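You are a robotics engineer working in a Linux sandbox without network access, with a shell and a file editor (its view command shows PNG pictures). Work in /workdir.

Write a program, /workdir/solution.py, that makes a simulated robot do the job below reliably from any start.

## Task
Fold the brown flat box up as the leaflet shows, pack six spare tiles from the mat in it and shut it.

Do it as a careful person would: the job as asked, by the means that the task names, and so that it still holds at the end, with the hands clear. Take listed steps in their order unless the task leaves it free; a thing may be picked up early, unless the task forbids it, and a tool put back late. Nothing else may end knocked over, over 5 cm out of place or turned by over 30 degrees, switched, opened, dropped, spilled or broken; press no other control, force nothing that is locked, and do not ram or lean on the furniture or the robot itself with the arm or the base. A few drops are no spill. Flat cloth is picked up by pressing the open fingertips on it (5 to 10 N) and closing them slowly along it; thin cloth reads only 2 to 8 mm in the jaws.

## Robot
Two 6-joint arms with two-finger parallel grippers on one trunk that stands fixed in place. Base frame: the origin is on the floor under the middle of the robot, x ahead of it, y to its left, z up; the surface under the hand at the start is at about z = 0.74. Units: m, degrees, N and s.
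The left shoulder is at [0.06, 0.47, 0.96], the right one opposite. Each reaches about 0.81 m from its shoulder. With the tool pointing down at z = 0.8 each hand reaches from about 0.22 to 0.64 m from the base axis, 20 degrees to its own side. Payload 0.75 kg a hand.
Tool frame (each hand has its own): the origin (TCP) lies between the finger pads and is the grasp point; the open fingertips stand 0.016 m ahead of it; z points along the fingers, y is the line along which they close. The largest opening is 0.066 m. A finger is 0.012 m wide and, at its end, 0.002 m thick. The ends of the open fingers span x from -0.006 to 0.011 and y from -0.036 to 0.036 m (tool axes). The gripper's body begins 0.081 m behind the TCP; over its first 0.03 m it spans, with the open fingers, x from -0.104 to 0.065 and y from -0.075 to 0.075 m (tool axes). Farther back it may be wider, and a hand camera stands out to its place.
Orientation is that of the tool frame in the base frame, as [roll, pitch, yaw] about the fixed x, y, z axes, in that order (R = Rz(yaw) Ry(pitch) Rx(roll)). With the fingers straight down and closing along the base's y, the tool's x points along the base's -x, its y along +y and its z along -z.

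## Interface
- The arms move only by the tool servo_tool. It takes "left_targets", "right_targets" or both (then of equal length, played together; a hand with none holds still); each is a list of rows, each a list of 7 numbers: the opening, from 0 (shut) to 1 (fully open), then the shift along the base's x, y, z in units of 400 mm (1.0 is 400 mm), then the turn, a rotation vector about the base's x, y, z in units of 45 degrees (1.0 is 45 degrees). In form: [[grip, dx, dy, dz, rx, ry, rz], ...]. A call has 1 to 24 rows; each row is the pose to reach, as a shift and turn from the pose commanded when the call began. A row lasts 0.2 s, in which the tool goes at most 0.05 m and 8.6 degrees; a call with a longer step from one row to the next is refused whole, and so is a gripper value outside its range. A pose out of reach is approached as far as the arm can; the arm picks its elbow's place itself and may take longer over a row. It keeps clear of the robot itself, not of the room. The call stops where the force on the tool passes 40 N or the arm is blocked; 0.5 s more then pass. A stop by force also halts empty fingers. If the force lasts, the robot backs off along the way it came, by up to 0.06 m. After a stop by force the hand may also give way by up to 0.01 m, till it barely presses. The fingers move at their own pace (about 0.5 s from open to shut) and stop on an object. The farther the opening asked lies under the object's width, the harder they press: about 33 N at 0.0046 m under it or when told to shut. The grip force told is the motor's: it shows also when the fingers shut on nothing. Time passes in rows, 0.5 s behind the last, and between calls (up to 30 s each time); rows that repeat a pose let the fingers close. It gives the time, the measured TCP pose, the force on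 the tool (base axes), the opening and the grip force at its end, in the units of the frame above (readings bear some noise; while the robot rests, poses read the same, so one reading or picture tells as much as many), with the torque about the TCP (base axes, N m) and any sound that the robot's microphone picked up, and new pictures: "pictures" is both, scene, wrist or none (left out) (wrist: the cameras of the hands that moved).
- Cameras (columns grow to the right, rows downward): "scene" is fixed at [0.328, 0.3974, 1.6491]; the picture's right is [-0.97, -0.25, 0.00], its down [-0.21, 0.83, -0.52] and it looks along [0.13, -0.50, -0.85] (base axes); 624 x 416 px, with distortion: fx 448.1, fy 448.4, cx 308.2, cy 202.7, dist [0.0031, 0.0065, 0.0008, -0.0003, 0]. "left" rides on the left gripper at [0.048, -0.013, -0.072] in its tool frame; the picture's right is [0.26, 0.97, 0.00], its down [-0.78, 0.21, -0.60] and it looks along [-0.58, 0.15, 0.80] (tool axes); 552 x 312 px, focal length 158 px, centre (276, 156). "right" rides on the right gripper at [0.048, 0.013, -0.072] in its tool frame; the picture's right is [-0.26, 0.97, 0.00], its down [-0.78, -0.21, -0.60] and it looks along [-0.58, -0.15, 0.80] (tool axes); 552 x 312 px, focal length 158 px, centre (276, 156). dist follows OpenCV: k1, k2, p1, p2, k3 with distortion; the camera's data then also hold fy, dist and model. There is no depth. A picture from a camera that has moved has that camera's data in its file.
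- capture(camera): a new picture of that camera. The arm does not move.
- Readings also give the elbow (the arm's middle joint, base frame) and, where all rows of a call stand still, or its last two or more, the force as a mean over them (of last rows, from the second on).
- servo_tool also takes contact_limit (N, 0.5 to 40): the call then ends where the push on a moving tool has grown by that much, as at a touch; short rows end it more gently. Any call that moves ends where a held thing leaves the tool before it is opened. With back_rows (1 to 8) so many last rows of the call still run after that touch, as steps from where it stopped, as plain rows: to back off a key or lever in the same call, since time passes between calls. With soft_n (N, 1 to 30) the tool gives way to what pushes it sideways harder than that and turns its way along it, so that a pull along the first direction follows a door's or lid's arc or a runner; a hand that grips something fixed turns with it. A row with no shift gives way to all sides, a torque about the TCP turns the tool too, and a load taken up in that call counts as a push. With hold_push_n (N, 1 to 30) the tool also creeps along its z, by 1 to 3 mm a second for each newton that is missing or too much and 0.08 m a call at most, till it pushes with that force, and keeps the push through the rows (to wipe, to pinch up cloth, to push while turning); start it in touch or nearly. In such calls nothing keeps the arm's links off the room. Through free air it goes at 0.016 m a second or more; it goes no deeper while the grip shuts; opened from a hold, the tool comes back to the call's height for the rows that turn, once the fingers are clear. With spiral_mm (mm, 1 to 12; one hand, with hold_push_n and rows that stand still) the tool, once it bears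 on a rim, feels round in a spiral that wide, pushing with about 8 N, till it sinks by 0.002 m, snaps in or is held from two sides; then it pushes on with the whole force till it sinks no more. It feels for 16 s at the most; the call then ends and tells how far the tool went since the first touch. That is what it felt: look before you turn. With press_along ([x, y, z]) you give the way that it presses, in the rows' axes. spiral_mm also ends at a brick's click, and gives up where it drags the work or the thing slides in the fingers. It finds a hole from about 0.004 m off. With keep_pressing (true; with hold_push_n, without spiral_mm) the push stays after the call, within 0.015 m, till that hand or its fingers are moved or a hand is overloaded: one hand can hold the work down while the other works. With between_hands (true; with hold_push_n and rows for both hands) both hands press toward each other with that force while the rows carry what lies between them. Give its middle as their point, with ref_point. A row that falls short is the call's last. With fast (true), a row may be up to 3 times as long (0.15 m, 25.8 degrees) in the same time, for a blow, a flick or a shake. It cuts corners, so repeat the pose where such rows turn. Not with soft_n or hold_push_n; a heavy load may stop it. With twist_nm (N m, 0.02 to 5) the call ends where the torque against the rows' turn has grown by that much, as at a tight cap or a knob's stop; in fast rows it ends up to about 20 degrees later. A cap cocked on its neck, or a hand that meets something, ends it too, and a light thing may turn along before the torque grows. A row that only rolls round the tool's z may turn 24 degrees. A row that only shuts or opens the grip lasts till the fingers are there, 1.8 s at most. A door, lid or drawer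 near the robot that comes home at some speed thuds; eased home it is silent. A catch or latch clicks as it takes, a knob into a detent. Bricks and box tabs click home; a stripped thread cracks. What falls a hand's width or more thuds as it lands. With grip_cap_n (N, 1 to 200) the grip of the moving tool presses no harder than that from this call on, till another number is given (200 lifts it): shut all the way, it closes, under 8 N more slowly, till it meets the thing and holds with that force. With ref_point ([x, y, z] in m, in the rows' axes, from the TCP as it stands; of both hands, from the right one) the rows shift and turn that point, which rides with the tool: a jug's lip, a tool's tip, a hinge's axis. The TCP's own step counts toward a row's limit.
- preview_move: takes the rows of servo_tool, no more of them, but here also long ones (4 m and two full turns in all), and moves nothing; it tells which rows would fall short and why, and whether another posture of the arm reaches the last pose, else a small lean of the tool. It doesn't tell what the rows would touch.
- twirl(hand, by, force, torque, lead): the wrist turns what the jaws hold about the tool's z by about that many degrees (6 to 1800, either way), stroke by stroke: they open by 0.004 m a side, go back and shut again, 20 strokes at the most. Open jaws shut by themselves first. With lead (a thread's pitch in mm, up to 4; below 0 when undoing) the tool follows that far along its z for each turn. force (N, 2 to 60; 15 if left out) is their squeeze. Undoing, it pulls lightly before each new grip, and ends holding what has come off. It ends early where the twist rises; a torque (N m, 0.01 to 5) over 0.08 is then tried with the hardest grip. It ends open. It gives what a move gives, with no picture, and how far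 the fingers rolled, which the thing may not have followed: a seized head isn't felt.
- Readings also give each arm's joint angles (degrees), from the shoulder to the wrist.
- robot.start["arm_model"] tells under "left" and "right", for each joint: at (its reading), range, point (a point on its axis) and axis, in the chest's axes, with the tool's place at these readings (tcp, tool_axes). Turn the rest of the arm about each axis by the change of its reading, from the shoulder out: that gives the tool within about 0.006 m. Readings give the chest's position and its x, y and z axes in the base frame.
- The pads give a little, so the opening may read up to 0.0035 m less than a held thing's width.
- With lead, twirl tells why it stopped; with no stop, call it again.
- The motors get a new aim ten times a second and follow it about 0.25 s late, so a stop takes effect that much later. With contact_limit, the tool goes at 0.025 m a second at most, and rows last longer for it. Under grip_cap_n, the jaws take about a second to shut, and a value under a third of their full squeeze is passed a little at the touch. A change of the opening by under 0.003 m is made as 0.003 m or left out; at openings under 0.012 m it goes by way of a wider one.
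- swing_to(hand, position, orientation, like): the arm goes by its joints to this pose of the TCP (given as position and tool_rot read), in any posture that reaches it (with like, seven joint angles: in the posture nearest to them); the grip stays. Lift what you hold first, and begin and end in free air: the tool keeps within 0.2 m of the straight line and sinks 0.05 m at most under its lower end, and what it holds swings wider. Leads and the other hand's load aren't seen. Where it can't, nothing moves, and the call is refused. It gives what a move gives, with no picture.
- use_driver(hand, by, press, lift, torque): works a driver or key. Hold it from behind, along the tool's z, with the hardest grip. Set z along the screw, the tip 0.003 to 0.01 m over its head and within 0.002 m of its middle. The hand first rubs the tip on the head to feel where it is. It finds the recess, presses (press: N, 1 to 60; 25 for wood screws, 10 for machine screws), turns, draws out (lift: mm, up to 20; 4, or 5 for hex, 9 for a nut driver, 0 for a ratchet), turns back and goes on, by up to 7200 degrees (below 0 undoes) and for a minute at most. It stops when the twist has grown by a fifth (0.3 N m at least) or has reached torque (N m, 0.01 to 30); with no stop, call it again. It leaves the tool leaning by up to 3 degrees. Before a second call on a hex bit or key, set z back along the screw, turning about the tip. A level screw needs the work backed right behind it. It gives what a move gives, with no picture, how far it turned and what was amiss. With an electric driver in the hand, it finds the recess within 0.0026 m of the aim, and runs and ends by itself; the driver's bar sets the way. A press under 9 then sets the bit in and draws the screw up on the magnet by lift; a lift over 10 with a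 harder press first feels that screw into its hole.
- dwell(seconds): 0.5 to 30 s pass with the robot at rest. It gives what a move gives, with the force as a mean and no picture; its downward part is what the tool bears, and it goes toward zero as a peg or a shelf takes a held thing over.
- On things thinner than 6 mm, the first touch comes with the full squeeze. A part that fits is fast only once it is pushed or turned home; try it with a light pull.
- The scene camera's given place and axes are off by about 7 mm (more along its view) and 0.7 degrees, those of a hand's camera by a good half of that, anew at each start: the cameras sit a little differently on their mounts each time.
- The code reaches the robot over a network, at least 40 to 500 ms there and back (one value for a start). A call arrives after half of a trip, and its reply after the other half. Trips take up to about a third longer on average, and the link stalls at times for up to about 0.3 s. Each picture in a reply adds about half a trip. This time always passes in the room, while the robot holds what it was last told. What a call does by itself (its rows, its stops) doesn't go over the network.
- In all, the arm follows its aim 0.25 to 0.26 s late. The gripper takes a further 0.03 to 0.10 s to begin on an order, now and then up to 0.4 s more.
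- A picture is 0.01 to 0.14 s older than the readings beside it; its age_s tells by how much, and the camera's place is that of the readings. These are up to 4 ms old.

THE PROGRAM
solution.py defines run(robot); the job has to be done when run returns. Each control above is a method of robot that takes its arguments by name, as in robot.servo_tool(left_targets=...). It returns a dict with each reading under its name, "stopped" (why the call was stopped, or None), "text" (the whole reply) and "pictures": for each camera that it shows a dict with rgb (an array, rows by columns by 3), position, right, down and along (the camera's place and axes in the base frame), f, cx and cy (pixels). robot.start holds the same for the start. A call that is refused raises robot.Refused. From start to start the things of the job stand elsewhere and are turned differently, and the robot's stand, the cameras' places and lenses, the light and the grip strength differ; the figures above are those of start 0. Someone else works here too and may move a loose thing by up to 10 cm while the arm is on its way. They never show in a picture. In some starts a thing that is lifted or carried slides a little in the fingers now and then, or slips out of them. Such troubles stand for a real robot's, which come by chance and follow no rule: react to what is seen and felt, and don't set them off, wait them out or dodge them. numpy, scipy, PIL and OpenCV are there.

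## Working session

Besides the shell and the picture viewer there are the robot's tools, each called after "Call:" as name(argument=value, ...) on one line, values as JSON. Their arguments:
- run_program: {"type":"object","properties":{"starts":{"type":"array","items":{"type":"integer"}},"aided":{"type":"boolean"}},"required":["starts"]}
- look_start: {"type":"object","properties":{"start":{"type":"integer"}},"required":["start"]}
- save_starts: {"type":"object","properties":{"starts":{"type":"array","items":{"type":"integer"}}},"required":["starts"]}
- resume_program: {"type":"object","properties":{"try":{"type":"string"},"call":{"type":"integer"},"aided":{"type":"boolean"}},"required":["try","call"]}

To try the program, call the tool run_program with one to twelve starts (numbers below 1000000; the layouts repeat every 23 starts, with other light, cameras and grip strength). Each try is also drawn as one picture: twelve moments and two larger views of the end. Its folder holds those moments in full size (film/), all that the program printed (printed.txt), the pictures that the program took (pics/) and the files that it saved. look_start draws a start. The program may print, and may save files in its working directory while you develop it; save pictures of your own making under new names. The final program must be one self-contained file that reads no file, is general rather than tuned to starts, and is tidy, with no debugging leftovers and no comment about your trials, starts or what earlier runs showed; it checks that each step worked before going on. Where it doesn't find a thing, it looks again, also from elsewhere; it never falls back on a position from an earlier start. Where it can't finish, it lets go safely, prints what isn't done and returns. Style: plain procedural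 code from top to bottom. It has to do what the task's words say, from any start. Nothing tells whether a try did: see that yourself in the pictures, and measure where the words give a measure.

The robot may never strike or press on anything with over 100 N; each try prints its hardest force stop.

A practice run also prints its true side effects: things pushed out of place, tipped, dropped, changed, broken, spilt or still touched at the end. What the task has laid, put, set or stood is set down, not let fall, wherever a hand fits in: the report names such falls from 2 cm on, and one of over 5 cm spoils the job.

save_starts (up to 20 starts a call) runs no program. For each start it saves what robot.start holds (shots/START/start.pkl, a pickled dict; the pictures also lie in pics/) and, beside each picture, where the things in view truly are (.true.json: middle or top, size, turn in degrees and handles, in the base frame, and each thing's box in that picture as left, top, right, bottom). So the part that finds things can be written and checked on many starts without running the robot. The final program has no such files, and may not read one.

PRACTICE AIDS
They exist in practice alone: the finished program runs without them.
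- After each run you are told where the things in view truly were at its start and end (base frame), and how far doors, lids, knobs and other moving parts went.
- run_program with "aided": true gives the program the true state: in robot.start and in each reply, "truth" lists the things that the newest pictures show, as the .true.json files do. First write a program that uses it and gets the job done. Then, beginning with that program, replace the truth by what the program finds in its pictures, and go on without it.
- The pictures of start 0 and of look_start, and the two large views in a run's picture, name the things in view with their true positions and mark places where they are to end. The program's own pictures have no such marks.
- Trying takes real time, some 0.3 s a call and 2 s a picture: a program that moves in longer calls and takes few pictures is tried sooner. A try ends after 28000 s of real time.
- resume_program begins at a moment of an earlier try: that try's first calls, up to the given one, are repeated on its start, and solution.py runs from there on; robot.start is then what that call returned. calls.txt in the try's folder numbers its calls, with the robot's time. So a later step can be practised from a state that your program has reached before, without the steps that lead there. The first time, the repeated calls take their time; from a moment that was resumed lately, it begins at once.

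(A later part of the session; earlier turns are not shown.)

Call:
run_program(starts=[211,212,213,214,215,216,217,218,219,220,221,222])

```text
start 211: the program ran to its end; ended at 1690 s after 1008 calls; force stops 0; side effects: none; picture: runs/098_start211/film.png
truly, at the start (base frame, m): brown flat box middle [0.347, -0.269, 0.741], turned -61.0 degrees; spare tile middle [0.432, 0.228, 0.757], turned 125.0 degrees; brown flat box inside top [0.348, -0.268, 0.743], turned -61.0 degrees; spare tile middle [0.487, 0.164, 0.757], turned 135.0 degrees; spare tile middle [0.358, 0.053, 0.757], turned 128.0 degrees; spare tile middle [0.303, 0.117, 0.757], turned 126.0 degrees; spare tile middle [0.368, 0.172, 0.757], turned 138.0 degrees; spare tile middle [0.422, 0.109, 0.757], turned 133.0 degrees; mat middle [0.395, 0.141, 0.744], turned 131.0 degrees; brown flat box left side middle [0.287, -0.162, 0.741], turned to 0.0 degrees (shut 90.0, open 0.0); brown flat box left back ear middle [0.37, -0.116, 0.741], turned to 0.0 degrees (shut 90.0, open 0.0); brown flat box left front ear middle [0.201, -0.21, 0.741], turned to -0.0 degrees (shut 90.0, open 0.0); brown flat box left lid wing middle [0.456, -0.078, 0.741], turned to 0.0 degrees (shut 90.0, open 0.0); brown flat box back wall middle [0.43, -0.222, 0.741], turned to -0.0 degrees (shut 90.0, open 0.0); brown flat box front wall middle [0.263, -0.316, 0.741], turned to -0.0 degrees (shut 90.0, open 0.0); brown flat box wall top middle [0.241, -0.328, 0.741], turned to -0.0 degrees (shut 90.0, open 0.0)
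truly, at the end (base frame, m): brown flat box inside top [0.346, -0.166, 0.743], turned -142.0 degrees; brown flat box right lid wing middle [0.269, -0.226, 0.765], turned to 87.4 degrees (shut 90.0, open 0.0); brown flat box right side middle [0.264, -0.227, 0.763], turned to 89.4 degrees (shut 90.0, open 0.0); brown flat box back wall middle [0.39, -0.223, 0.763], turned to 90.4 degrees (shut 90.0, open 0.0); mat middle [0.395, 0.141, 0.744], turned 131.0 degrees; brown flat box lid middle [0.348, -0.168, 0.781], turned to 92.4 degrees (shut 90.0, open 0.0); brown flat box wall top middle [0.302, -0.108, 0.785], turned to 90.6 degrees (shut 90.0, open 0.0); brown flat box lid flap middle [0.306, -0.114, 0.761], turned to 87.9 degrees (shut 90.0, open 0.0); brown flat box inner wall middle [0.304, -0.111, 0.763], turned to 88.4 degrees (shut 90.0, open 0.0); brown flat box front wall middle [0.3, -0.106, 0.763], turned to 89.3 degrees (shut 90.0, open 0.0); brown flat box left side middle [0.425, -0.102, 0.763], turned to 89.8 degrees (shut 90.0, open 0.0)
truly, parts that move: brown flat box left side turns from 90 (shut) to 0 (open) degrees: 0 at the start, 0 to 138.6 on the way, 89.8 at the end; brown flat box left back ear turns from 90 (shut) to 0 (open) degrees: 0 at the start, -5.8 to 155.5 on the way, 89.8 at the end; brown flat box left front ear turns from 90 (shut) to 0 (open) degrees: -0 at the start, -5.6 to 156 on the way, 89.5 at the end; brown flat box left lid wing turns from 90 (shut) to 0 (open) degrees: 0 at the start, 0 to 113.6 on the way, 87.5 at the end; brown flat box back wall turns from 90 (shut) to 0 (open) degrees: -0 at the start, -0.3 to 90.6 on the way, 90.4 at the end; brown flat box front wall turns from 90 (shut) to 0 (open) degrees: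 -0 at the start, -2.8 to 92 on the way, 89.3 at the end; brown flat box wall top turns from 90 (shut) to 0 (open) degrees: -0 at the start, -0.1 to 112.1 on the way, 90.6 at the end; brown flat box right side turns from 90 (shut) to 0 (open) degrees: 0 at the start, 0 to 139.6 on the way, 89.4 at the end

start 212: the program ran to its end; ended at 2017 s after 1011 calls; force stops 0; side effects: none; picture: runs/098_start212/film.png
truly, at the start (base frame, m): brown flat box middle [0.325, -0.078, 0.741], turned -57.0 degrees; spare tile middle [0.482, 0.242, 0.757], turned 96.0 degrees; brown flat box inside top [0.327, -0.077, 0.743], turned -57.0 degrees; spare tile middle [0.398, 0.239, 0.757], turned 94.0 degrees; spare tile middle [0.31, 0.32, 0.757], turned 87.0 degrees; spare tile middle [0.394, 0.323, 0.757], turned 99.0 degrees; spare tile middle [0.313, 0.236, 0.757], turned 89.0 degrees; spare tile middle [0.479, 0.326, 0.757], turned 86.0 degrees; brown flat box left side middle [0.259, 0.026, 0.741], turned to 0.0 degrees (shut 90.0, open 0.0); brown flat box left back ear middle [0.339, 0.077, 0.741], turned to 0.0 degrees (shut 90.0, open 0.0); brown flat box left front ear middle [0.177, -0.027, 0.741], turned to -0.0 degrees (shut 90.0, open 0.0); brown flat box back wall middle [0.406, -0.026, 0.741], turned to -0.0 degrees (shut 90.0, open 0.0); brown flat box front wall middle [0.245, -0.129, 0.741], turned to -0.0 degrees (shut 90.0, open 0.0); brown flat box left lid wing middle [0.423, 0.12, 0.741], turned to 0.0 degrees (shut 90.0, open 0.0); brown flat box wall top middle [0.224, -0.143, 0.741], turned to -0.0 degrees (shut 90.0, open 0.0); brown flat box lid middle [0.482, 0.023, 0.741], turned to 0.0 degrees (shut 90.0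, open 0.0)
truly, at the end (base frame, m): brown flat box inside top [0.348, -0.154, 0.743], turned -143.0 degrees; mat middle [0.396, 0.281, 0.744], turned 92.0 degrees; brown flat box right lid wing middle [0.272, -0.216, 0.765], turned to 87.5 degrees (shut 90.0, open 0.0); brown flat box right side middle [0.267, -0.215, 0.763], turned to 89.6 degrees (shut 90.0, open 0.0); brown flat box back wall middle [0.393, -0.212, 0.763], turned to 88.4 degrees (shut 90.0, open 0.0); brown flat box lid middle [0.351, -0.158, 0.781], turned to 94.3 degrees (shut 90.0, open 0.0); brown flat box wall top middle [0.304, -0.097, 0.784], turned to 92.2 degrees (shut 90.0, open 0.0); orange work t-shirt middle [0.512, -0.616, 0.782], its own corners (two of the hem, then the upper outer ends) [[0.52, -0.712, 0.743], [0.494, -0.608, 0.742], [0.643, -0.697, 0.752], [0.453, -0.687, 0.741]], the middle of its top edge [0.544, -0.508, 0.745], 12% lying open; brown flat box lid flap middle [0.309, -0.103, 0.761], turned to 85.5 degrees (shut 90.0, open 0.0); brown flat box inner wall middle [0.307, -0.1, 0.763], turned to 86.9 degrees (shut 90.0, open 0.0); brown flat box front wall middle [0.302, -0.094, 0.763], turned to 89.3 degrees (shut 90.0, open 0.0); brown flat box left side middle [0.428, -0.091, 0.763], turned to 89.9 degrees (shut 90.0, open 0.0)
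truly, parts that move: brown flat box left side turns from 90 (shut) to 0 (open) degrees: 0 at the start, 0 to 137.9 on the way, 89.9 at the end; brown flat box left back ear turns from 90 (shut) to 0 (open) degrees: 0 at the start, -3.6 to 155.3 on the way, 89.4 at the end; brown flat box left front ear turns from 90 (shut) to 0 (open) degrees: -0 at the start, -3.6 to 156.4 on the way, 89.5 at the end; brown flat box back wall turns from 90 (shut) to 0 (open) degrees: -0 at the start, -0.8 to 90.6 on the way, 88.4 at the end; brown flat box front wall turns from 90 (shut) to 0 (open) degrees: -0 at the start, -1.8 to 92.2 on the way, 89.3 at the end; brown flat box left lid wing turns from 90 (shut) to 0 (open) degrees: 0 at the start, 0 to 129.6 on the way, 87.5 at the end; brown flat box wall top turns from 90 (shut) to 0 (open) degrees: -0 at the start, -0.3 to 105.9 on the way, 92.2 at the end; brown flat box lid turns from 90 (shut) to 0 (open) degrees: 0 at the start, 0 to 94.3 on the way, 94.3 at the end

start 213: the program ran to its end; ended at 1806 s after 995 calls; force stops 0; side effects: none; picture: runs/098_start213/film.png
truly, at the start (base frame, m): brown flat box middle [0.364, -0.171, 0.741], turned 168.0 degrees; spare tile middle [0.436, 0.248, 0.757], turned 176.0 degrees; brown flat box inside top [0.363, -0.172, 0.743], turned 168.0 degrees; spare tile middle [0.424, 0.164, 0.757], turned 174.0 degrees; spare tile middle [0.341, 0.176, 0.757], turned 179.0 degrees; spare tile middle [0.328, 0.092, 0.757], turned 167.0 degrees; spare tile middle [0.353, 0.26, 0.757], turned 166.0 degrees; spare tile middle [0.411, 0.08, 0.757], turned 169.0 degrees; brown flat box front wall middle [0.383, -0.077, 0.741], turned to -0.0 degrees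 (shut 90.0, open 0.0); brown flat box wall top middle [0.388, -0.053, 0.741], turned to -0.0 degrees (shut 90.0, open 0.0); brown flat box inner wall middle [0.393, -0.029, 0.741], turned to 0.0 degrees (shut 90.0, open 0.0); mat middle [0.382, 0.17, 0.744], turned 172.0 degrees; brown flat box right front ear middle [0.263, -0.05, 0.741], turned to -0.0 degrees (shut 90.0, open 0.0); brown flat box right side middle [0.243, -0.146, 0.741], turned to 0.0 degrees (shut 90.0, open 0.0); brown flat box left front ear middle [0.504, -0.1, 0.741], turned to -0.0 degrees (shut 90.0, open 0.0); brown flat box left side middle [0.484, -0.195, 0.741], turned to 0.0 degrees (shut 90.0, open 0.0)
truly, at the end (base frame, m): brown flat box inside top [0.353, -0.176, 0.743], turned -141.0 degrees; brown flat box right lid wing middle [0.278, -0.239, 0.765], turned to 87.4 degrees (shut 90.0, open 0.0); brown flat box right side middle [0.274, -0.24, 0.763], turned to 89.4 degrees (shut 90.0, open 0.0); mat middle [0.382, 0.17, 0.744], turned 172.0 degrees; brown flat box back wall middle [0.399, -0.232, 0.763], turned to 90.3 degrees (shut 90.0, open 0.0); brown flat box lid middle [0.355, -0.179, 0.781], turned to 92.5 degrees (shut 90.0, open 0.0); brown flat box wall top middle [0.307, -0.12, 0.784], turned to 91.6 degrees (shut 90.0, open 0.0); brown flat box lid flap middle [0.312, -0.126, 0.761], turned to 87.7 degrees (shut 90.0, open 0.0); brown flat box inner wall middle [0.31, -0.123, 0.763], turned to 87.4 degrees (shut 90.0, open 0.0); brown flat box front wall middle [0.305, -0.117, 0.763], turned to 89.3 degrees (shut 90.0, open 0.0); brown flat box left side middle [0.431, -0.11, 0.763], turned to 89.4 degrees (shut 90.0, open 0.0); orange work t-shirt middle [0.512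, -0.769, 0.784], its own corners (two of the hem, then the upper outer ends) [[0.52, -0.862, 0.743], [0.494, -0.758, 0.742], [0.641, -0.849, 0.752], [0.453, -0.837, 0.741]], the middle of its top edge [0.544, -0.658, 0.745], 12% lying open
truly, parts that move: brown flat box front wall turns from 90 (shut) to 0 (open) degrees: -0 at the start, -1.7 to 90.6 on the way, 89.3 at the end; brown flat box wall top turns from 90 (shut) to 0 (open) degrees: -0 at the start, -0.1 to 107.2 on the way, 91.6 at the end; brown flat box inner wall turns from 90 (shut) to 0 (open) degrees: 0 at the start, -4.5 to 108 on the way, 87.4 at the end; brown flat box right front ear turns from 90 (shut) to 0 (open) degrees: -0 at the start, -15.9 to 157.5 on the way, 89.5 at the end; brown flat box right side turns from 90 (shut) to 0 (open) degrees: 0 at the start, 0 to 142.1 on the way, 89.4 at the end; brown flat box left front ear turns from 90 (shut) to 0 (open) degrees: -0 at the start, -4.6 to 153.8 on the way, 89.5 at the end; brown flat box left side turns from 90 (shut) to 0 (open) degrees: 0 at the start, 0 to 136.7 on the way, 89.4 at the end; brown flat box back wall turns from 90 (shut) to 0 (open) degrees: -0 at the start, -0.6 to 90.6 on the way, 90.3 at the end

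start 214: the program ran to its end; ended at 1862 s after 1072 calls; force stops 1, the hardest at 41 N; side effects: none; picture: runs/098_start214/film.png
truly, at the start (base frame, m): brown flat box middle [0.306, -0.036, 0.741], turned -108.0 degrees; spare tile middle [0.461, 0.399, 0.757], turned 107.0 degrees; brown flat box inside top [0.307, -0.037, 0.743], turned -108.0 degrees; spare tile middle [0.383, 0.366, 0.757], turned 120.0 degrees; spare tile middle [0.415, 0.288, 0.757], turned 115.0 degrees; spare tile middle [0.494, 0.322, 0.757], turned 117.0 degrees; spare tile middle [0.304, 0.332, 0.757], turned 108.0 degrees; spare tile middle [0.337, 0.255, 0.757], turned 110.0 degrees; brown flat box front wall middle [0.214, -0.007, 0.741], turned to -0.0 degrees (shut 90.0, open 0.0); brown flat box left side middle [0.343, 0.081, 0.741], turned to 0.0 degrees (shut 90.0, open 0.0); brown flat box wall top middle [0.191, 0.0, 0.741], turned to -0.0 degrees (shut 90.0, open 0.0); brown flat box left front ear middle [0.25, 0.111, 0.741], turned to -0.0 degrees (shut 90.0, open 0.0); brown flat box inner wall middle [0.167, 0.008, 0.741], turned to -0.0 degrees (shut 90.0, open 0.0); brown flat box back wall middle [0.397, -0.065, 0.741], turned to -0.0 degrees (shut 90.0, open 0.0); brown flat box left back ear middle [0.433, 0.052, 0.741], turned to 0.0 degrees (shut 90.0, open 0.0); mat middle [0.399, 0.327, 0.744], turned 113.0 degrees
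truly, at the end (base frame, m): brown flat box inside top [0.349, -0.172, 0.743], turned -140.0 degrees; brown flat box right lid wing middle [0.275, -0.236, 0.765], turned to 87.4 degrees (shut 90.0, open 0.0); brown flat box right side middle [0.27, -0.237, 0.763], turned to 89.4 degrees (shut 90.0, open 0.0); mat middle [0.399, 0.327, 0.744], turned 113.0 degrees; brown flat box back wall middle [0.395, -0.228, 0.763], turned to 90.1 degrees (shut 90.0, open 0.0); brown flat box lid middle [0.351, -0.175, 0.781], turned to 92.6 degrees (shut 90.0, open 0.0); brown flat box wall top middle [0.302, -0.117, 0.784], turned to 91.3 degrees (shut 90.0, open 0.0); orange work t-shirt middle [0.512, -0.617, 0.782], its own corners (two of the hem, then the upper outer ends) [[0.52, -0.712, 0.743], [0.494, -0.608, 0.742], [0.643, -0.697, 0.752], [0.453, -0.687, 0.741]], the middle of its top edge [0.544, -0.508, 0.745], 12% lying open; brown flat box lid flap middle [0.306, -0.122, 0.761], turned to 87.5 degrees (shut 90.0, open 0.0); brown flat box inner wall middle [0.304, -0.12, 0.763], turned to 87.8 degrees (shut 90.0, open 0.0); brown flat box front wall middle [0.3, -0.114, 0.763], turned to 89.3 degrees (shut 90.0, open 0.0); brown flat box left side middle [0.425, -0.105, 0.763], turned to 89.4 degrees (shut 90.0, open 0.0)
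truly, parts that move: brown flat box front wall turns from 90 (shut) to 0 (open) degrees: -0 at the start, -1.5 to 89.9 on the way, 89.3 at the end; brown flat box left side turns from 90 (shut) to 0 (open) degrees: 0 at the start, 0 to 138.7 on the way, 89.4 at the end; brown flat box wall top turns from 90 (shut) to 0 (open) degrees: -0 at the start, -0.1 to 112.8 on the way, 91.3 at the end; brown flat box left front ear turns from 90 (shut) to 0 (open) degrees: -0 at the start, -5.7 to 157.9 on the way, 89.5 at the end; brown flat box inner wall turns from 90 (shut) to 0 (open) degrees: -0 at the start, -3.7 to 108.2 on the way, 87.8 at the end; brown flat box back wall turns from 90 (shut) to 0 (open) degrees: -0 at the start, -0.7 to 90.6 on the way, 90.1 at the end; brown flat box left back ear turns from 90 (shut) to 0 (open) degrees: 0 at the start, -5.8 to 153.8 on the way, 89.7 at the end; brown flat box right side turns from 90 (shut) to 0 (open) degrees: 0 at the start, 0 to 136.3 on the way, 89.4 at the end

start 215: the program ran to its end; ended at 1718 s after 1011 calls; force stops 0; side effects: none; picture: runs/098_start215/film.png
truly, at the start (base frame, m): brown flat box middle [0.433, -0.313, 0.741], turned -142.0 degrees; spare tile middle [0.366, 0.091, 0.757], turned 16.0 degrees; brown flat box inside top [0.434, -0.314, 0.743], turned -142.0 degrees; spare tile middle [0.386, 0.008, 0.757], turned 18.0 degrees; spare tile middle [0.468, 0.028, 0.757], turned 8.0 degrees; spare tile middle [0.428, 0.193, 0.757], turned 9.0 degrees; spare tile middle [0.346, 0.174, 0.757], turned 11.0 degrees; spare tile middle [0.448, 0.111, 0.757], turned 21.0 degrees; brown flat box inner wall middle [0.344, -0.199, 0.741], turned to 0.0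 degrees (shut 90.0, open 0.0); brown flat box wall top middle [0.359, -0.218, 0.741], turned to -0.0 degrees (shut 90.0, open 0.0); brown flat box front wall middle [0.374, -0.237, 0.741], turned to -0.0 degrees (shut 90.0, open 0.0); brown flat box left front ear middle [0.47, -0.16, 0.741], turned to -0.0 degrees (shut 90.0, open 0.0); mat middle [0.407, 0.101, 0.744], turned 14.0 degrees; brown flat box right front ear middle [0.276, -0.312, 0.741], turned to -0.0 degrees (shut 90.0, open 0.0); brown flat box left side middle [0.53, -0.237, 0.741], turned to 0.0 degrees (shut 90.0, open 0.0); brown flat box right side middle [0.336, -0.389, 0.741], turned to 0.0 degrees (shut 90.0, open 0.0)
truly, at the end (base frame, m): brown flat box inside top [0.342, -0.169, 0.743], turned -138.0 degrees; brown flat box right lid wing middle [0.27, -0.236, 0.765], turned to 87.5 degrees (shut 90.0, open 0.0); brown flat box right side middle [0.265, -0.236, 0.763], turned to 89.4 degrees (shut 90.0, open 0.0); brown flat box back wall middle [0.391, -0.224, 0.763], turned to 89.3 degrees (shut 90.0, open 0.0); brown flat box lid middle [0.345, -0.172, 0.781], turned to 93.4 degrees (shut 90.0, open 0.0); mat middle [0.409, 0.109, 0.744], turned 15.0 degrees; brown flat box wall top middle [0.294, -0.115, 0.784], turned to 92.4 degrees (shut 90.0, open 0.0); brown flat box lid flap middle [0.299, -0.121, 0.761], turned to 86.6 degrees (shut 90.0, open 0.0); brown flat box inner wall middle [0.296, -0.118, 0.763], turned to 86.6 degrees (shut 90.0, open 0.0); brown flat box front wall middle [0.292, -0.113, 0.763], turned to 89.3 degrees (shut 90.0, open 0.0); brown flat box left side middle [0.417, -0.1, 0.763], turned to 89.4 degrees (shut 90.0, open 0.0)
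truly, parts that move: brown flat box inner wall turns from 90 (shut) to 0 (open) degrees: 0 at the start, -5.5 to 106.2 on the way, 86.6 at the end; brown flat box wall top turns from 90 (shut) to 0 (open) degrees: -0 at the start, -0.1 to 110.6 on the way, 92.4 at the end; brown flat box front wall turns from 90 (shut) to 0 (open) degrees: -0 at the start, -1.9 to 91.5 on the way, 89.3 at the end; brown flat box left front ear turns from 90 (shut) to 0 (open) degrees: -0 at the start, -2.7 to 156.8 on the way, 89.5 at the end; brown flat box right front ear turns from 90 (shut) to 0 (open) degrees: -0 at the start, -18.6 to 157.9 on the way, 89.5 at the end; brown flat box left side turns from 90 (shut) to 0 (open) degrees: 0 at the start, 0 to 136.8 on the way, 89.4 at the end; brown flat box right side turns from 90 (shut) to 0 (open) degrees: 0 at the start, 0 to 142.8 on the way, 89.4 at the end; brown flat box back wall turns from 90 (shut) to 0 (open) degrees: -0 at the start, -0.4 to 89.5 on the way, 89.3 at the end

start 216: the program ran to its end; ended at 2126 s after 1252 calls; force stops 1, the hardest at 40 N; side effects: none; picture: runs/098_start216/film.png
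truly, at the start (base frame, m): brown flat box middle [0.426, -0.254, 0.741], turned 145.0 degrees; spare tile middle [0.383, 0.162, 0.757], turned -45.0 degrees; brown flat box inside top [0.425, -0.255, 0.743], turned 145.0 degrees; spare tile middle [0.441, 0.101, 0.757], turned -40.0 degrees; spare tile middle [0.321, 0.104, 0.757], turned -43.0 degrees; spare tile middle [0.503, 0.16, 0.757], turned -52.0 degrees; spare tile middle [0.445, 0.221, 0.757], turned -50.0 degrees; spare tile middle [0.379, 0.043, 0.757], turned -53.0 degrees; mat middle [0.412, 0.132, 0.744], turned -47.0 degrees; brown flat box right front ear middle [0.381, -0.103, 0.741], turned to -0.0 degrees (shut 90.0, open 0.0); brown flat box right side middle [0.325, -0.183, 0.741], turned to 0.0 degrees (shut 90.0, open 0.0); brown flat box front wall middle [0.481, -0.175, 0.741], turned to -0.0 degrees (shut 90.0, open 0.0); brown flat box wall top middle [0.495, -0.154, 0.741], turned to -0.0 degrees (shut 90.0, open 0.0); brown flat box right back ear middle [0.271, -0.262, 0.741], turned to 0.0 degrees (shut 90.0, open 0.0); brown flat box inner wall middle [0.509, -0.134, 0.741], turned to 0.0 degrees (shut 90.0, open 0.0); brown flat box back wall middle [0.372, -0.332, 0.741], turned to -0.0 degrees (shut 90.0, open 0.0)
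truly, at the end (base frame, m): brown flat box inside top [0.356, -0.167, 0.743], turned -140.0 degrees; brown flat box right lid wing middle [0.282, -0.231, 0.765], turned to 87.4 degrees (shut 90.0, open 0.0); brown flat box right side middle [0.277, -0.231, 0.763], turned to 89.4 degrees (shut 90.0, open 0.0); brown flat box back wall middle [0.402, -0.223, 0.763], turned to 89.9 degrees (shut 90.0, open 0.0); brown flat box lid middle [0.358, -0.17, 0.781], turned to 92.8 degrees (shut 90.0, open 0.0); mat middle [0.413, 0.131, 0.744], turned -47.0 degrees; brown flat box wall top middle [0.309, -0.111, 0.784], turned to 91.2 degrees (shut 90.0, open 0.0); brown flat box lid flap middle [0.314, -0.117, 0.761], turned to 87.3 degrees (shut 90.0, open 0.0); brown flat box inner wall middle [0.312, -0.114, 0.763], turned to 87.9 degrees (shut 90.0, open 0.0); brown flat box front wall middle [0.307, -0.109, 0.763], turned to 89.3 degrees (shut 90.0, open 0.0); brown flat box left side middle [0.433, -0.101, 0.763], turned to 89.4 degrees (shut 90.0, open 0.0)
truly, parts that move: brown flat box right front ear turns from 90 (shut) to 0 (open) degrees: -0 at the start, -19.9 to 156.9 on the way, 89.5 at the end; brown flat box right side turns from 90 (shut) to 0 (open) degrees: 0 at the start, 0 to 143.3 on the way, 89.4 at the end; brown flat box front wall turns from 90 (shut) to 0 (open) degrees: -0 at the start, -2.6 to 90.4 on the way, 89.3 at the end; brown flat box wall top turns from 90 (shut) to 0 (open) degrees: -0 at the start, -0.2 to 108.5 on the way, 91.2 at the end; brown flat box right back ear turns from 90 (shut) to 0 (open) degrees: 0 at the start, -19.9 to 158.6 on the way, 89.5 at the end; brown flat box inner wall turns from 90 (shut) to 0 (open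) degrees: 0 at the start, -4.9 to 107.7 on the way, 87.9 at the end; brown flat box back wall turns from 90 (shut) to 0 (open) degrees: -0 at the start, -0.4 to 90.6 on the way, 89.9 at the end; brown flat box lid turns from 90 (shut) to 0 (open) degrees: 0 at the start, -0.1 to 92.8 on the way, 92.8 at the end

start 217: the program ran to its end; ended at 1825 s after 1137 calls; force stops 0; side effects: none; picture: runs/098_start217/film.png
truly, at the start (base frame, m): brown flat box middle [0.47, -0.132, 0.741], turned 179.0 degrees; spare tile middle [0.404, 0.101, 0.757], turned -165.0 degrees; brown flat box inside top [0.47, -0.134, 0.743], turned 179.0 degrees; spare tile middle [0.375, 0.18, 0.757], turned -153.0 degrees; spare tile middle [0.424, 0.289, 0.757], turned -156.0 degrees; spare tile middle [0.453, 0.21, 0.757], turned -158.0 degrees; spare tile middle [0.483, 0.13, 0.757], turned -163.0 degrees; spare tile middle [0.345, 0.26, 0.757], turned -166.0 degrees; brown flat box right front ear middle [0.348, -0.033, 0.741], turned to -0.0 degrees (shut 90.0, open 0.0); brown flat box right side middle [0.347, -0.131, 0.741], turned to 0.0 degrees (shut 90.0, open 0.0); brown flat box front wall middle [0.471, -0.037, 0.741], turned to -0.0 degrees (shut 90.0, open 0.0); brown flat box wall top middle [0.472, -0.012, 0.741], turned to -0.0 degrees (shut 90.0, open 0.0); mat middle [0.414, 0.195, 0.744], turned -160.0 degrees; brown flat box inner wall middle [0.472, 0.013, 0.741], turned to 0.0 degrees (shut 90.0, open 0.0); brown flat box right back ear middle [0.346, -0.226, 0.741], turned to 0.0 degrees (shut 90.0, open 0.0); brown flat box back wall middle [0.469, -0.228, 0.741], turned to -0.0 degrees (shut 90.0, open 0.0)
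truly, at the end (base frame, m): brown flat box inside top [0.334, -0.168, 0.743], turned -142.0 degrees; brown flat box right lid wing middle [0.257, -0.229, 0.765], turned to 87.4 degrees (shut 90.0, open 0.0); brown flat box right side middle [0.253, -0.23, 0.763], turned to 89.4 degrees (shut 90.0, open 0.0); brown flat box back wall middle [0.378, -0.225, 0.763], turned to 90.5 degrees (shut 90.0, open 0.0); mat middle [0.414, 0.195, 0.744], turned -160.0 degrees; brown flat box lid middle [0.335, -0.17, 0.781], turned to 92.2 degrees (shut 90.0, open 0.0); brown flat box wall top middle [0.289, -0.111, 0.784], turned to 91.3 degrees (shut 90.0, open 0.0); brown flat box lid flap middle [0.293, -0.116, 0.761], turned to 88.0 degrees (shut 90.0, open 0.0); brown flat box inner wall middle [0.291, -0.114, 0.763], turned to 87.8 degrees (shut 90.0, open 0.0); brown flat box front wall middle [0.287, -0.108, 0.763], turned to 89.3 degrees (shut 90.0, open 0.0); brown flat box left side middle [0.413, -0.104, 0.763], turned to 89.4 degrees (shut 90.0, open 0.0); orange work t-shirt middle [0.562, -0.718, 0.784], its own corners (two of the hem, then the upper outer ends) [[0.57, -0.812, 0.743], [0.544, -0.708, 0.742], [0.691, -0.799, 0.752], [0.503, -0.787, 0.741]], the middle of its top edge [0.594, -0.608, 0.745], 12% lying open
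truly, parts that move: brown flat box right front ear turns from 90 (shut) to 0 (open) degrees: -0 at the start, -10.8 to 157.7 on the way, 89.5 at the end; brown flat box right side turns from 90 (shut) to 0 (open) degrees: 0 at the start, 0 to 139.8 on the way, 89.4 at the end; brown flat box front wall turns from 90 (shut) to 0 (open) degrees: -0 at the start, -1.6 to 90.6 on the way, 89.3 at the end; brown flat box wall top turns from 90 (shut) to 0 (open) degrees: -0 at the start, -0.1 to 108.2 on the way, 91.3 at the end; brown flat box inner wall turns from 90 (shut) to 0 (open) degrees: 0 at the start, -0.9 to 108.2 on the way, 87.8 at the end; brown flat box right back ear turns from 90 (shut) to 0 (open) degrees: 0 at the start, -10.8 to 157.6 on the way, 89.9 at the end; brown flat box back wall turns from 90 (shut) to 0 (open) degrees: -0 at the start, -0.2 to 90.6 on the way, 90.5 at the end; brown flat box right lid wing turns from 90 (shut) to 0 (open) degrees: 0 at the start, 0 to 119.2 on the way, 87.4 at the end

start 218: the program ran to its end; ended at 1534 s after 937 calls; force stops 0; side effects: none; picture: runs/098_start218/film.png
truly, at the start (base frame, m): brown flat box middle [0.465, -0.266, 0.741], turned -123.0 degrees; spare tile middle [0.468, 0.177, 0.757], turned -39.0 degrees; brown flat box inside top [0.466, -0.267, 0.743], turned -123.0 degrees; spare tile middle [0.421, 0.107, 0.757], turned -27.0 degrees; spare tile middle [0.374, 0.036, 0.757], turned -40.0 degrees; spare tile middle [0.304, 0.083, 0.757], turned -30.0 degrees; spare tile middle [0.399, 0.224, 0.757], turned -37.0 degrees; spare tile middle [0.351, 0.153, 0.757], turned -32.0 degrees; mat middle [0.386, 0.13, 0.744], turned -34.0 degrees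; brown flat box inner wall middle [0.343, -0.188, 0.741], turned to 0.0 degrees (shut 90.0, open 0.0); brown flat box wall top middle [0.363, -0.201, 0.741], turned to -0.0 degrees (shut 90.0, open 0.0); brown flat box front wall middle [0.384, -0.215, 0.741], turned to -0.0 degrees (shut 90.0, open 0.0); brown flat box left front ear middle [0.449, -0.11, 0.741], turned to -0.0 degrees (shut 90.0, open 0.0); brown flat box right front ear middle [0.316, -0.317, 0.741], turned to -0.0 degrees (shut 90.0, open 0.0); brown flat box left side middle [0.531, -0.163, 0.741], turned to 0.0 degrees (shut 90.0, open 0.0); brown flat box right side middle [0.398, -0.37, 0.741], turned to 0.0 degrees (shut 90.0, open 0.0)
truly, at the end (base frame, m): brown flat box inside top [0.351, -0.161, 0.743], turned -143.0 degrees; brown flat box right lid wing middle [0.274, -0.221, 0.765], turned to 87.5 degrees (shut 90.0, open 0.0); brown flat box right side middle [0.269, -0.221, 0.763], turned to 89.4 degrees (shut 90.0, open 0.0); brown flat box back wall middle [0.395, -0.218, 0.763], turned to 90.2 degrees (shut 90.0, open 0.0); mat middle [0.389, 0.134, 0.744], turned -33.0 degrees; brown flat box lid middle [0.353, -0.163, 0.781], turned to 92.6 degrees (shut 90.0, open 0.0); brown flat box wall top middle [0.307, -0.103, 0.784], turned to 91.9 degrees (shut 90.0, open 0.0); brown flat box lid flap middle [0.312, -0.109, 0.761], turned to 87.6 degrees (shut 90.0, open 0.0); brown flat box inner wall middle [0.31, -0.106, 0.763], turned to 87.2 degrees (shut 90.0, open 0.0); brown flat box front wall middle [0.305, -0.1, 0.763], turned to 89.3 degrees (shut 90.0, open 0.0); brown flat box left side middle [0.431, -0.098, 0.763], turned to 89.4 degrees (shut 90.0, open 0.0)
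truly, parts that move: brown flat box inner wall turns from 90 (shut) to 0 (open) degrees: 0 at the start, -4.7 to 107.2 on the way, 87.2 at the end; brown flat box wall top turns from 90 (shut) to 0 (open) degrees: -0 at the start, -0.2 to 106.8 on the way, 91.9 at the end; brown flat box front wall turns from 90 (shut) to 0 (open) degrees: -0 at the start, -1.3 to 91.9 on the way, 89.3 at the end; brown flat box left front ear turns from 90 (shut) to 0 (open) degrees: -0 at the start, -7.8 to 156.7 on the way, 89.5 at the end; brown flat box right front ear turns from 90 (shut) to 0 (open) degrees: -0 at the start, -16.7 to 159.1 on the way, 89.5 at the end; brown flat box left side turns from 90 (shut) to 0 (open) degrees: 0 at the start, 0 to 140.1 on the way, 89.4 at the end; brown flat box right side turns from 90 (shut) to 0 (open) degrees: 0 at the start, 0 to 142.3 on the way, 89.4 at the end; brown flat box right back ear turns from 90 (shut) to 0 (open) degrees: 0 at the start, -16.7 to 157.4 on the way, 89.7 at the end

start 219: the program ran to its end; ended at 1904 s after 1026 calls; force stops 0; side effects: none; picture: runs/098_start219/film.png
truly, at the start (base frame, m): brown flat box middle [0.406, -0.203, 0.741], turned -130.0 degrees; spare tile middle [0.325, 0.159, 0.757], turned -80.0 degrees; brown flat box inside top [0.408, -0.204, 0.743], turned -130.0 degrees; spare tile middle [0.494, 0.175, 0.757], turned -87.0 degrees; spare tile middle [0.333, 0.075, 0.757], turned -90.0 degrees; spare tile middle [0.418, 0.083, 0.757], turned -77.0 degrees; spare tile middle [0.41, 0.167, 0.757], turned -82.0 degrees; spare tile middle [0.502, 0.092, 0.757], turned -89.0 degrees; mat middle [0.414, 0.125, 0.744], turned -84.0 degrees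; brown flat box inner wall middle [0.295, -0.11, 0.741], turned to 0.0 degrees (shut 90.0, open 0.0); brown flat box wall top middle [0.314, -0.125, 0.741], turned to -0.0 degrees (shut 90.0, open 0.0); brown flat box left front ear middle [0.41, -0.046, 0.741], turned to -0.0 degrees (shut 90.0, open 0.0); brown flat box front wall middle [0.333, -0.141, 0.741], turned to -0.0 degrees (shut 90.0, open 0.0); brown flat box right front ear middle [0.252, -0.234, 0.741], turned to -0.0 degrees (shut 90.0, open 0.0); brown flat box left side middle [0.486, -0.108, 0.741], turned to 0.0 degrees (shut 90.0, open 0.0); brown flat box right side middle [0.327, -0.297, 0.741], turned to 0.0 degrees (shut 90.0, open 0.0)
truly, at the end (base frame, m): brown flat box inside top [0.353, -0.169, 0.743], turned -139.0 degrees; brown flat box right lid wing middle [0.281, -0.235, 0.765], turned to 87.5 degrees (shut 90.0, open 0.0); brown flat box right side middle [0.275, -0.234, 0.763], turned to 89.5 degrees (shut 90.0, open 0.0); brown flat box back wall middle [0.401, -0.224, 0.763], turned to 88.8 degrees (shut 90.0, open 0.0); brown flat box lid middle [0.356, -0.172, 0.781], turned to 94.0 degrees (shut 90.0, open 0.0); mat middle [0.414, 0.125, 0.744], turned -84.0 degrees; brown flat box wall top middle [0.305, -0.114, 0.784], turned to 93.2 degrees (shut 90.0, open 0.0); brown flat box lid flap middle [0.31, -0.12, 0.761], turned to 85.9 degrees (shut 90.0, open 0.0); brown flat box inner wall middle [0.307, -0.117, 0.763], turned to 85.9 degrees (shut 90.0, open 0.0); brown flat box front wall middle [0.303, -0.111, 0.763], turned to 89.3 degrees (shut 90.0, open 0.0); brown flat box left side middle [0.428, -0.101, 0.763], turned to 89.5 degrees (shut 90.0, open 0.0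)
truly, parts that move: brown flat box inner wall turns from 90 (shut) to 0 (open) degrees: 0 at the start, -6.1 to 107.9 on the way, 85.9 at the end; brown flat box wall top turns from 90 (shut) to 0 (open) degrees: -0 at the start, -0.2 to 108.1 on the way, 93.2 at the end; brown flat box left front ear turns from 90 (shut) to 0 (open) degrees: -0 at the start, -6.2 to 155.4 on the way, 89.5 at the end; brown flat box front wall turns from 90 (shut) to 0 (open) degrees: -0 at the start, -1.6 to 92 on the way, 89.3 at the end; brown flat box right front ear turns from 90 (shut) to 0 (open) degrees: -0 at the start, -10.1 to 158.4 on the way, 89.5 at the end; brown flat box left side turns from 90 (shut) to 0 (open) degrees: 0 at the start, 0 to 139.1 on the way, 89.5 at the end; brown flat box right side turns from 90 (shut) to 0 (open) degrees: 0 at the start, 0 to 139.7 on the way, 89.5 at the end; brown flat box right back ear turns from 90 (shut) to 0 (open) degrees: 0 at the start, -10.1 to 158.2 on the way, 89.5 at the end

start 220: the program ran to its end; ended at 2117 s after 1321 calls; force stops 0; side effects: none; picture: runs/098_start220/film.png
truly, at the start (base frame, m): brown flat box middle [0.328, -0.102, 0.741], turned -62.0 degrees; spare tile middle [0.367, 0.269, 0.757], turned 7.0 degrees; brown flat box inside top [0.33, -0.101, 0.743], turned -62.0 degrees; spare tile middle [0.283, 0.269, 0.757], turned 2.0 degrees; spare tile middle [0.366, 0.184, 0.757], turned -6.0 degrees; spare tile middle [0.283, 0.354, 0.757], turned -3.0 degrees; spare tile middle [0.282, 0.184, 0.757], turned 4.0 degrees; spare tile middle [0.367, 0.354, 0.757], turned -5.0 degrees; brown flat box left side middle [0.27, 0.007, 0.741], turned to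 0.0 degrees (shut 90.0, open 0.0); brown flat box left back ear middle [0.354, 0.051, 0.741], turned to 0.0 degrees (shut 90.0, open 0.0); brown flat box left front ear middle [0.184, -0.039, 0.741], turned to -0.0 degrees (shut 90.0, open 0.0); mat middle [0.325, 0.269, 0.744], turned 0.0 degrees; brown flat box back wall middle [0.413, -0.057, 0.741], turned to -0.0 degrees (shut 90.0, open 0.0); brown flat box front wall middle [0.243, -0.147, 0.741], turned to -0.0 degrees (shut 90.0, open 0.0); brown flat box wall top middle [0.221, -0.159, 0.741], turned to -0.0 degrees (shut 90.0, open 0.0); brown flat box inner wall middle [0.2, -0.17, 0.741], turned to 0.0 degrees (shut 90.0, open 0.0)
truly, at the end (base frame, m): brown flat box middle [0.307, -0.032, 0.742], turned -169.0 degrees; spare tile middle [0.367, 0.269, 0.757], turned 7.0 degrees; brown flat box inside top [0.307, -0.034, 0.743], turned -169.0 degrees; spare tile middle [0.283, 0.269, 0.757], turned 2.0 degrees; spare tile middle [0.366, 0.184, 0.757], turned -6.0 degrees; spare tile middle [0.283, 0.354, 0.757], turned -3.0 degrees; spare tile middle [0.282, 0.184, 0.757], turned 4.0 degrees; spare tile middle [0.367, 0.354, 0.757], turned -5.0 degrees; brown flat box lid flap middle [0.359, -0.299, 0.742], turned to 0.2 degrees (shut 90.0, open 0.0); mat middle [0.325, 0.269, 0.744], turned 0.0 degrees; brown flat box right lid wing middle [0.232, -0.24, 0.742], turned to 0.2 degrees (shut 90.0, open 0.0); brown flat box lid middle [0.343, -0.215, 0.742], turned to 0.1 degrees (shut 90.0, open 0.0); brown flat box inner wall middle [0.284, 0.085, 0.779], turned to 53.0 degrees (shut 90.0, open 0.0); brown flat box left front ear middle [0.379, 0.059, 0.773], turned to 78.8 degrees (shut 90.0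, open 0.0); brown flat box wall top middle [0.284, 0.084, 0.756], turned to 22.3 degrees (shut 90.0, open 0.0); brown flat box left lid wing middle [0.454, -0.196, 0.742], turned to 0.2 degrees (shut 90.0, open 0.0)
truly, parts that move: brown flat box left side turns from 90 (shut) to 0 (open) degrees: 0 at the start, 0 to 138.1 on the way, 61.6 at the end; brown flat box left back ear turns from 90 (shut) to 0 (open) degrees: 0 at the start, -7.1 to 156 on the way, 80.3 at the end; brown flat box left front ear turns from 90 (shut) to 0 (open) degrees: -0 at the start, -7.1 to 154.1 on the way, 78.8 at the end; brown flat box back wall turns from 90 (shut) to 0 (open) degrees: -0 at the start, -1 to 0.2 on the way, -0.1 at the end; brown flat box front wall turns from 90 (shut) to 0 (open) degrees: -0 at the start, -2.8 to 94.2 on the way, 16.8 at the end; brown flat box wall top turns from 90 (shut) to 0 (open) degrees: -0 at the start, -0.4 to 104.6 on the way, 22.3 at the end; brown flat box inner wall turns from 90 (shut) to 0 (open) degrees: 0 at the start, -5.1 to 128.2 on the way, 53 at the end; brown flat box left lid wing turns from 90 (shut) to 0 (open) degrees: 0 at the start, 0 to 0.2 on the way, 0.2 at the end
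Not done: seating the tabs, raising the right wing, raising the left wing, raising the tuck flap, packing the tiles, shutting the lid (the tabs would not click into their slots).

start 221: the program ran to its end; ended at 1907 s after 945 calls; force stops 0; side effects: none; picture: runs/098_start221/film.png
truly, at the start (base frame, m): brown flat box middle [0.416, -0.17, 0.741], turned -175.0 degrees; spare tile middle [0.389, 0.31, 0.757], turned 162.0 degrees; brown flat box inside top [0.416, -0.172, 0.743], turned -175.0 degrees; spare tile middle [0.434, 0.125, 0.757], turned 165.0 degrees; spare tile middle [0.352, 0.144, 0.757], turned 163.0 degrees; spare tile middle [0.453, 0.208, 0.757], turned 170.0 degrees; spare tile middle [0.371, 0.227, 0.757], turned 175.0 degrees; spare tile middle [0.471, 0.291, 0.757], turned 172.0 degrees; mat middle [0.412, 0.217, 0.744], turned 168.0 degrees; brown flat box front wall middle [0.407, -0.075, 0.741], turned to -0.0 degrees (shut 90.0, open 0.0); brown flat box right front ear middle [0.285, -0.084, 0.741], turned to -0.0 degrees (shut 90.0, open 0.0); brown flat box wall top middle [0.405, -0.05, 0.741], turned to -0.0 degrees (shut 90.0, open 0.0); brown flat box inner wall middle [0.403, -0.026, 0.741], turned to 0.0 degrees (shut 90.0, open 0.0); brown flat box right side middle [0.293, -0.181, 0.741], turned to 0.0 degrees (shut 90.0, open 0.0); brown flat box left front ear middle [0.53, -0.062, 0.741], turned to -0.0 degrees (shut 90.0, open 0.0); brown flat box back wall middle [0.424, -0.266, 0.741], turned to -0.0 degrees (shut 90.0, open 0.0)
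truly, at the end (base frame, m): brown flat box inside top [0.35, -0.17, 0.743], turned -141.0 degrees; brown flat box right lid wing middle [0.275, -0.233, 0.765], turned to 87.5 degrees (shut 90.0, open 0.0); brown flat box right side middle [0.27, -0.234, 0.763], turned to 89.4 degrees (shut 90.0, open 0.0); mat middle [0.412, 0.217, 0.744], turned 168.0 degrees; brown flat box back wall middle [0.396, -0.226, 0.763], turned to 90.1 degrees (shut 90.0, open 0.0); brown flat box lid middle [0.352, -0.173, 0.781], turned to 92.6 degrees (shut 90.0, open 0.0); brown flat box wall top middle [0.304, -0.114, 0.784], turned to 91.2 degrees (shut 90.0, open 0.0); brown flat box lid flap middle [0.309, -0.12, 0.761], turned to 87.6 degrees (shut 90.0, open 0.0); brown flat box inner wall middle [0.307, -0.117, 0.763], turned to 87.9 degrees (shut 90.0, open 0.0); brown flat box front wall middle [0.302, -0.112, 0.763], turned to 89.3 degrees (shut 90.0, open 0.0); brown flat box left side middle [0.428, -0.105, 0.763], turned to 89.4 degrees (shut 90.0, open 0.0)
truly, parts that move: brown flat box front wall turns from 90 (shut) to 0 (open) degrees: -0 at the start, -1.3 to 92 on the way, 89.3 at the end; brown flat box right front ear turns from 90 (shut) to 0 (open) degrees: -0 at the start, -11.5 to 158.3 on the way, 89.5 at the end; brown flat box wall top turns from 90 (shut) to 0 (open) degrees: -0 at the start, -0.1 to 105.9 on the way, 91.2 at the end; brown flat box inner wall turns from 90 (shut) to 0 (open) degrees: 0 at the start, -4.3 to 108.5 on the way, 87.9 at the end; brown flat box right side turns from 90 (shut) to 0 (open) degrees: 0 at the start, 0 to 140.1 on the way, 89.4 at the end; brown flat box left front ear turns from 90 (shut) to 0 (open) degrees: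 -0 at the start, -8.3 to 155.6 on the way, 89.5 at the end; brown flat box back wall turns from 90 (shut) to 0 (open) degrees: -0 at the start, -0.8 to 90.6 on the way, 90.1 at the end; brown flat box right back ear turns from 90 (shut) to 0 (open) degrees: 0 at the start, -11.5 to 157.1 on the way, 89.6 at the end

start 222: the program ran to its end; ended at 1693 s after 1062 calls; force stops 1, the hardest at 40 N; side effects: none; picture: runs/098_start222/film.png
truly, at the start (base frame, m): brown flat box middle [0.339, -0.096, 0.741], turned -116.0 degrees; spare tile middle [0.462, 0.202, 0.757], turned 177.0 degrees; brown flat box inside top [0.34, -0.097, 0.743], turned -116.0 degrees; spare tile middle [0.371, 0.125, 0.757], turned 170.0 degrees; spare tile middle [0.469, 0.287, 0.757], turned 179.0 degrees; spare tile middle [0.454, 0.117, 0.757], turned 172.0 degrees; spare tile middle [0.386, 0.294, 0.757], turned 169.0 degrees; spare tile middle [0.378, 0.21, 0.757], turned -178.0 degrees; mat middle [0.42, 0.206, 0.744], turned 175.0 degrees; brown flat box front wall middle [0.253, -0.054, 0.741], turned to -0.0 degrees (shut 90.0, open 0.0); brown flat box wall top middle [0.23, -0.043, 0.741], turned to -0.0 degrees (shut 90.0, open 0.0); brown flat box inner wall middle [0.209, -0.032, 0.741], turned to -0.0 degrees (shut 90.0, open 0.0); brown flat box left front ear middle [0.305, 0.058, 0.741], turned to -0.0 degrees (shut 90.0, open 0.0); brown flat box left side middle [0.393, 0.015, 0.741], turned to 0.0 degrees (shut 90.0, open 0.0); brown flat box right front ear middle [0.197, -0.163, 0.741], turned to -0.0 degrees (shut 90.0, open 0.0); brown flat box right side middle [0.284, -0.207, 0.741], turned to 0.0 degrees (shut 90.0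, open 0.0)
truly, at the end (base frame, m): brown flat box inside top [0.345, -0.169, 0.743], turned -141.0 degrees; brown flat box right lid wing middle [0.27, -0.232, 0.765], turned to 87.4 degrees (shut 90.0, open 0.0); brown flat box right side middle [0.265, -0.232, 0.763], turned to 89.4 degrees (shut 90.0, open 0.0); mat middle [0.42, 0.206, 0.744], turned 175.0 degrees; brown flat box back wall middle [0.391, -0.225, 0.763], turned to 90.0 degrees (shut 90.0, open 0.0); brown flat box lid middle [0.348, -0.172, 0.781], turned to 92.8 degrees (shut 90.0, open 0.0); brown flat box wall top middle [0.3, -0.113, 0.784], turned to 90.8 degrees (shut 90.0, open 0.0); brown flat box lid flap middle [0.304, -0.119, 0.761], turned to 87.4 degrees (shut 90.0, open 0.0); brown flat box inner wall middle [0.302, -0.116, 0.763], turned to 88.2 degrees (shut 90.0, open 0.0); brown flat box front wall middle [0.297, -0.11, 0.763], turned to 89.3 degrees (shut 90.0, open 0.0); brown flat box left side middle [0.423, -0.104, 0.763], turned to 89.4 degrees (shut 90.0, open 0.0); orange work t-shirt middle [0.562, -0.719, 0.784], its own corners (two of the hem, then the upper outer ends) [[0.57, -0.812, 0.743], [0.544, -0.708, 0.742], [0.691, -0.799, 0.752], [0.503, -0.787, 0.741]], the middle of its top edge [0.594, -0.608, 0.745], 12% lying open
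truly, parts that move: brown flat box front wall turns from 90 (shut) to 0 (open) degrees: -0 at the start, -0.9 to 93 on the way, 89.3 at the end; brown flat box wall top turns from 90 (shut) to 0 (open) degrees: -0 at the start, -0.2 to 104.3 on the way, 90.8 at the end; brown flat box inner wall turns from 90 (shut) to 0 (open) degrees: -0 at the start, -6.2 to 109 on the way, 88.2 at the end; brown flat box left front ear turns from 90 (shut) to 0 (open) degrees: -0 at the start, -9.9 to 156.8 on the way, 89.5 at the end; brown flat box left side turns from 90 (shut) to 0 (open) degrees: 0 at the start, 0 to 141.1 on the way, 89.4 at the end; brown flat box right front ear turns from 90 (shut) to 0 (open) degrees: -0 at the start, -12.7 to 159.5 on the way, 89.5 at the end; brown flat box right side turns from 90 (shut) to 0 (open) degrees: 0 at the start, 0 to 140.6 on the way, 89.4 at the end; brown flat box right back ear turns from 90 (shut) to 0 (open) degrees: 0 at the start, -12.7 to 157.6 on the way, 89.5 at the end
```

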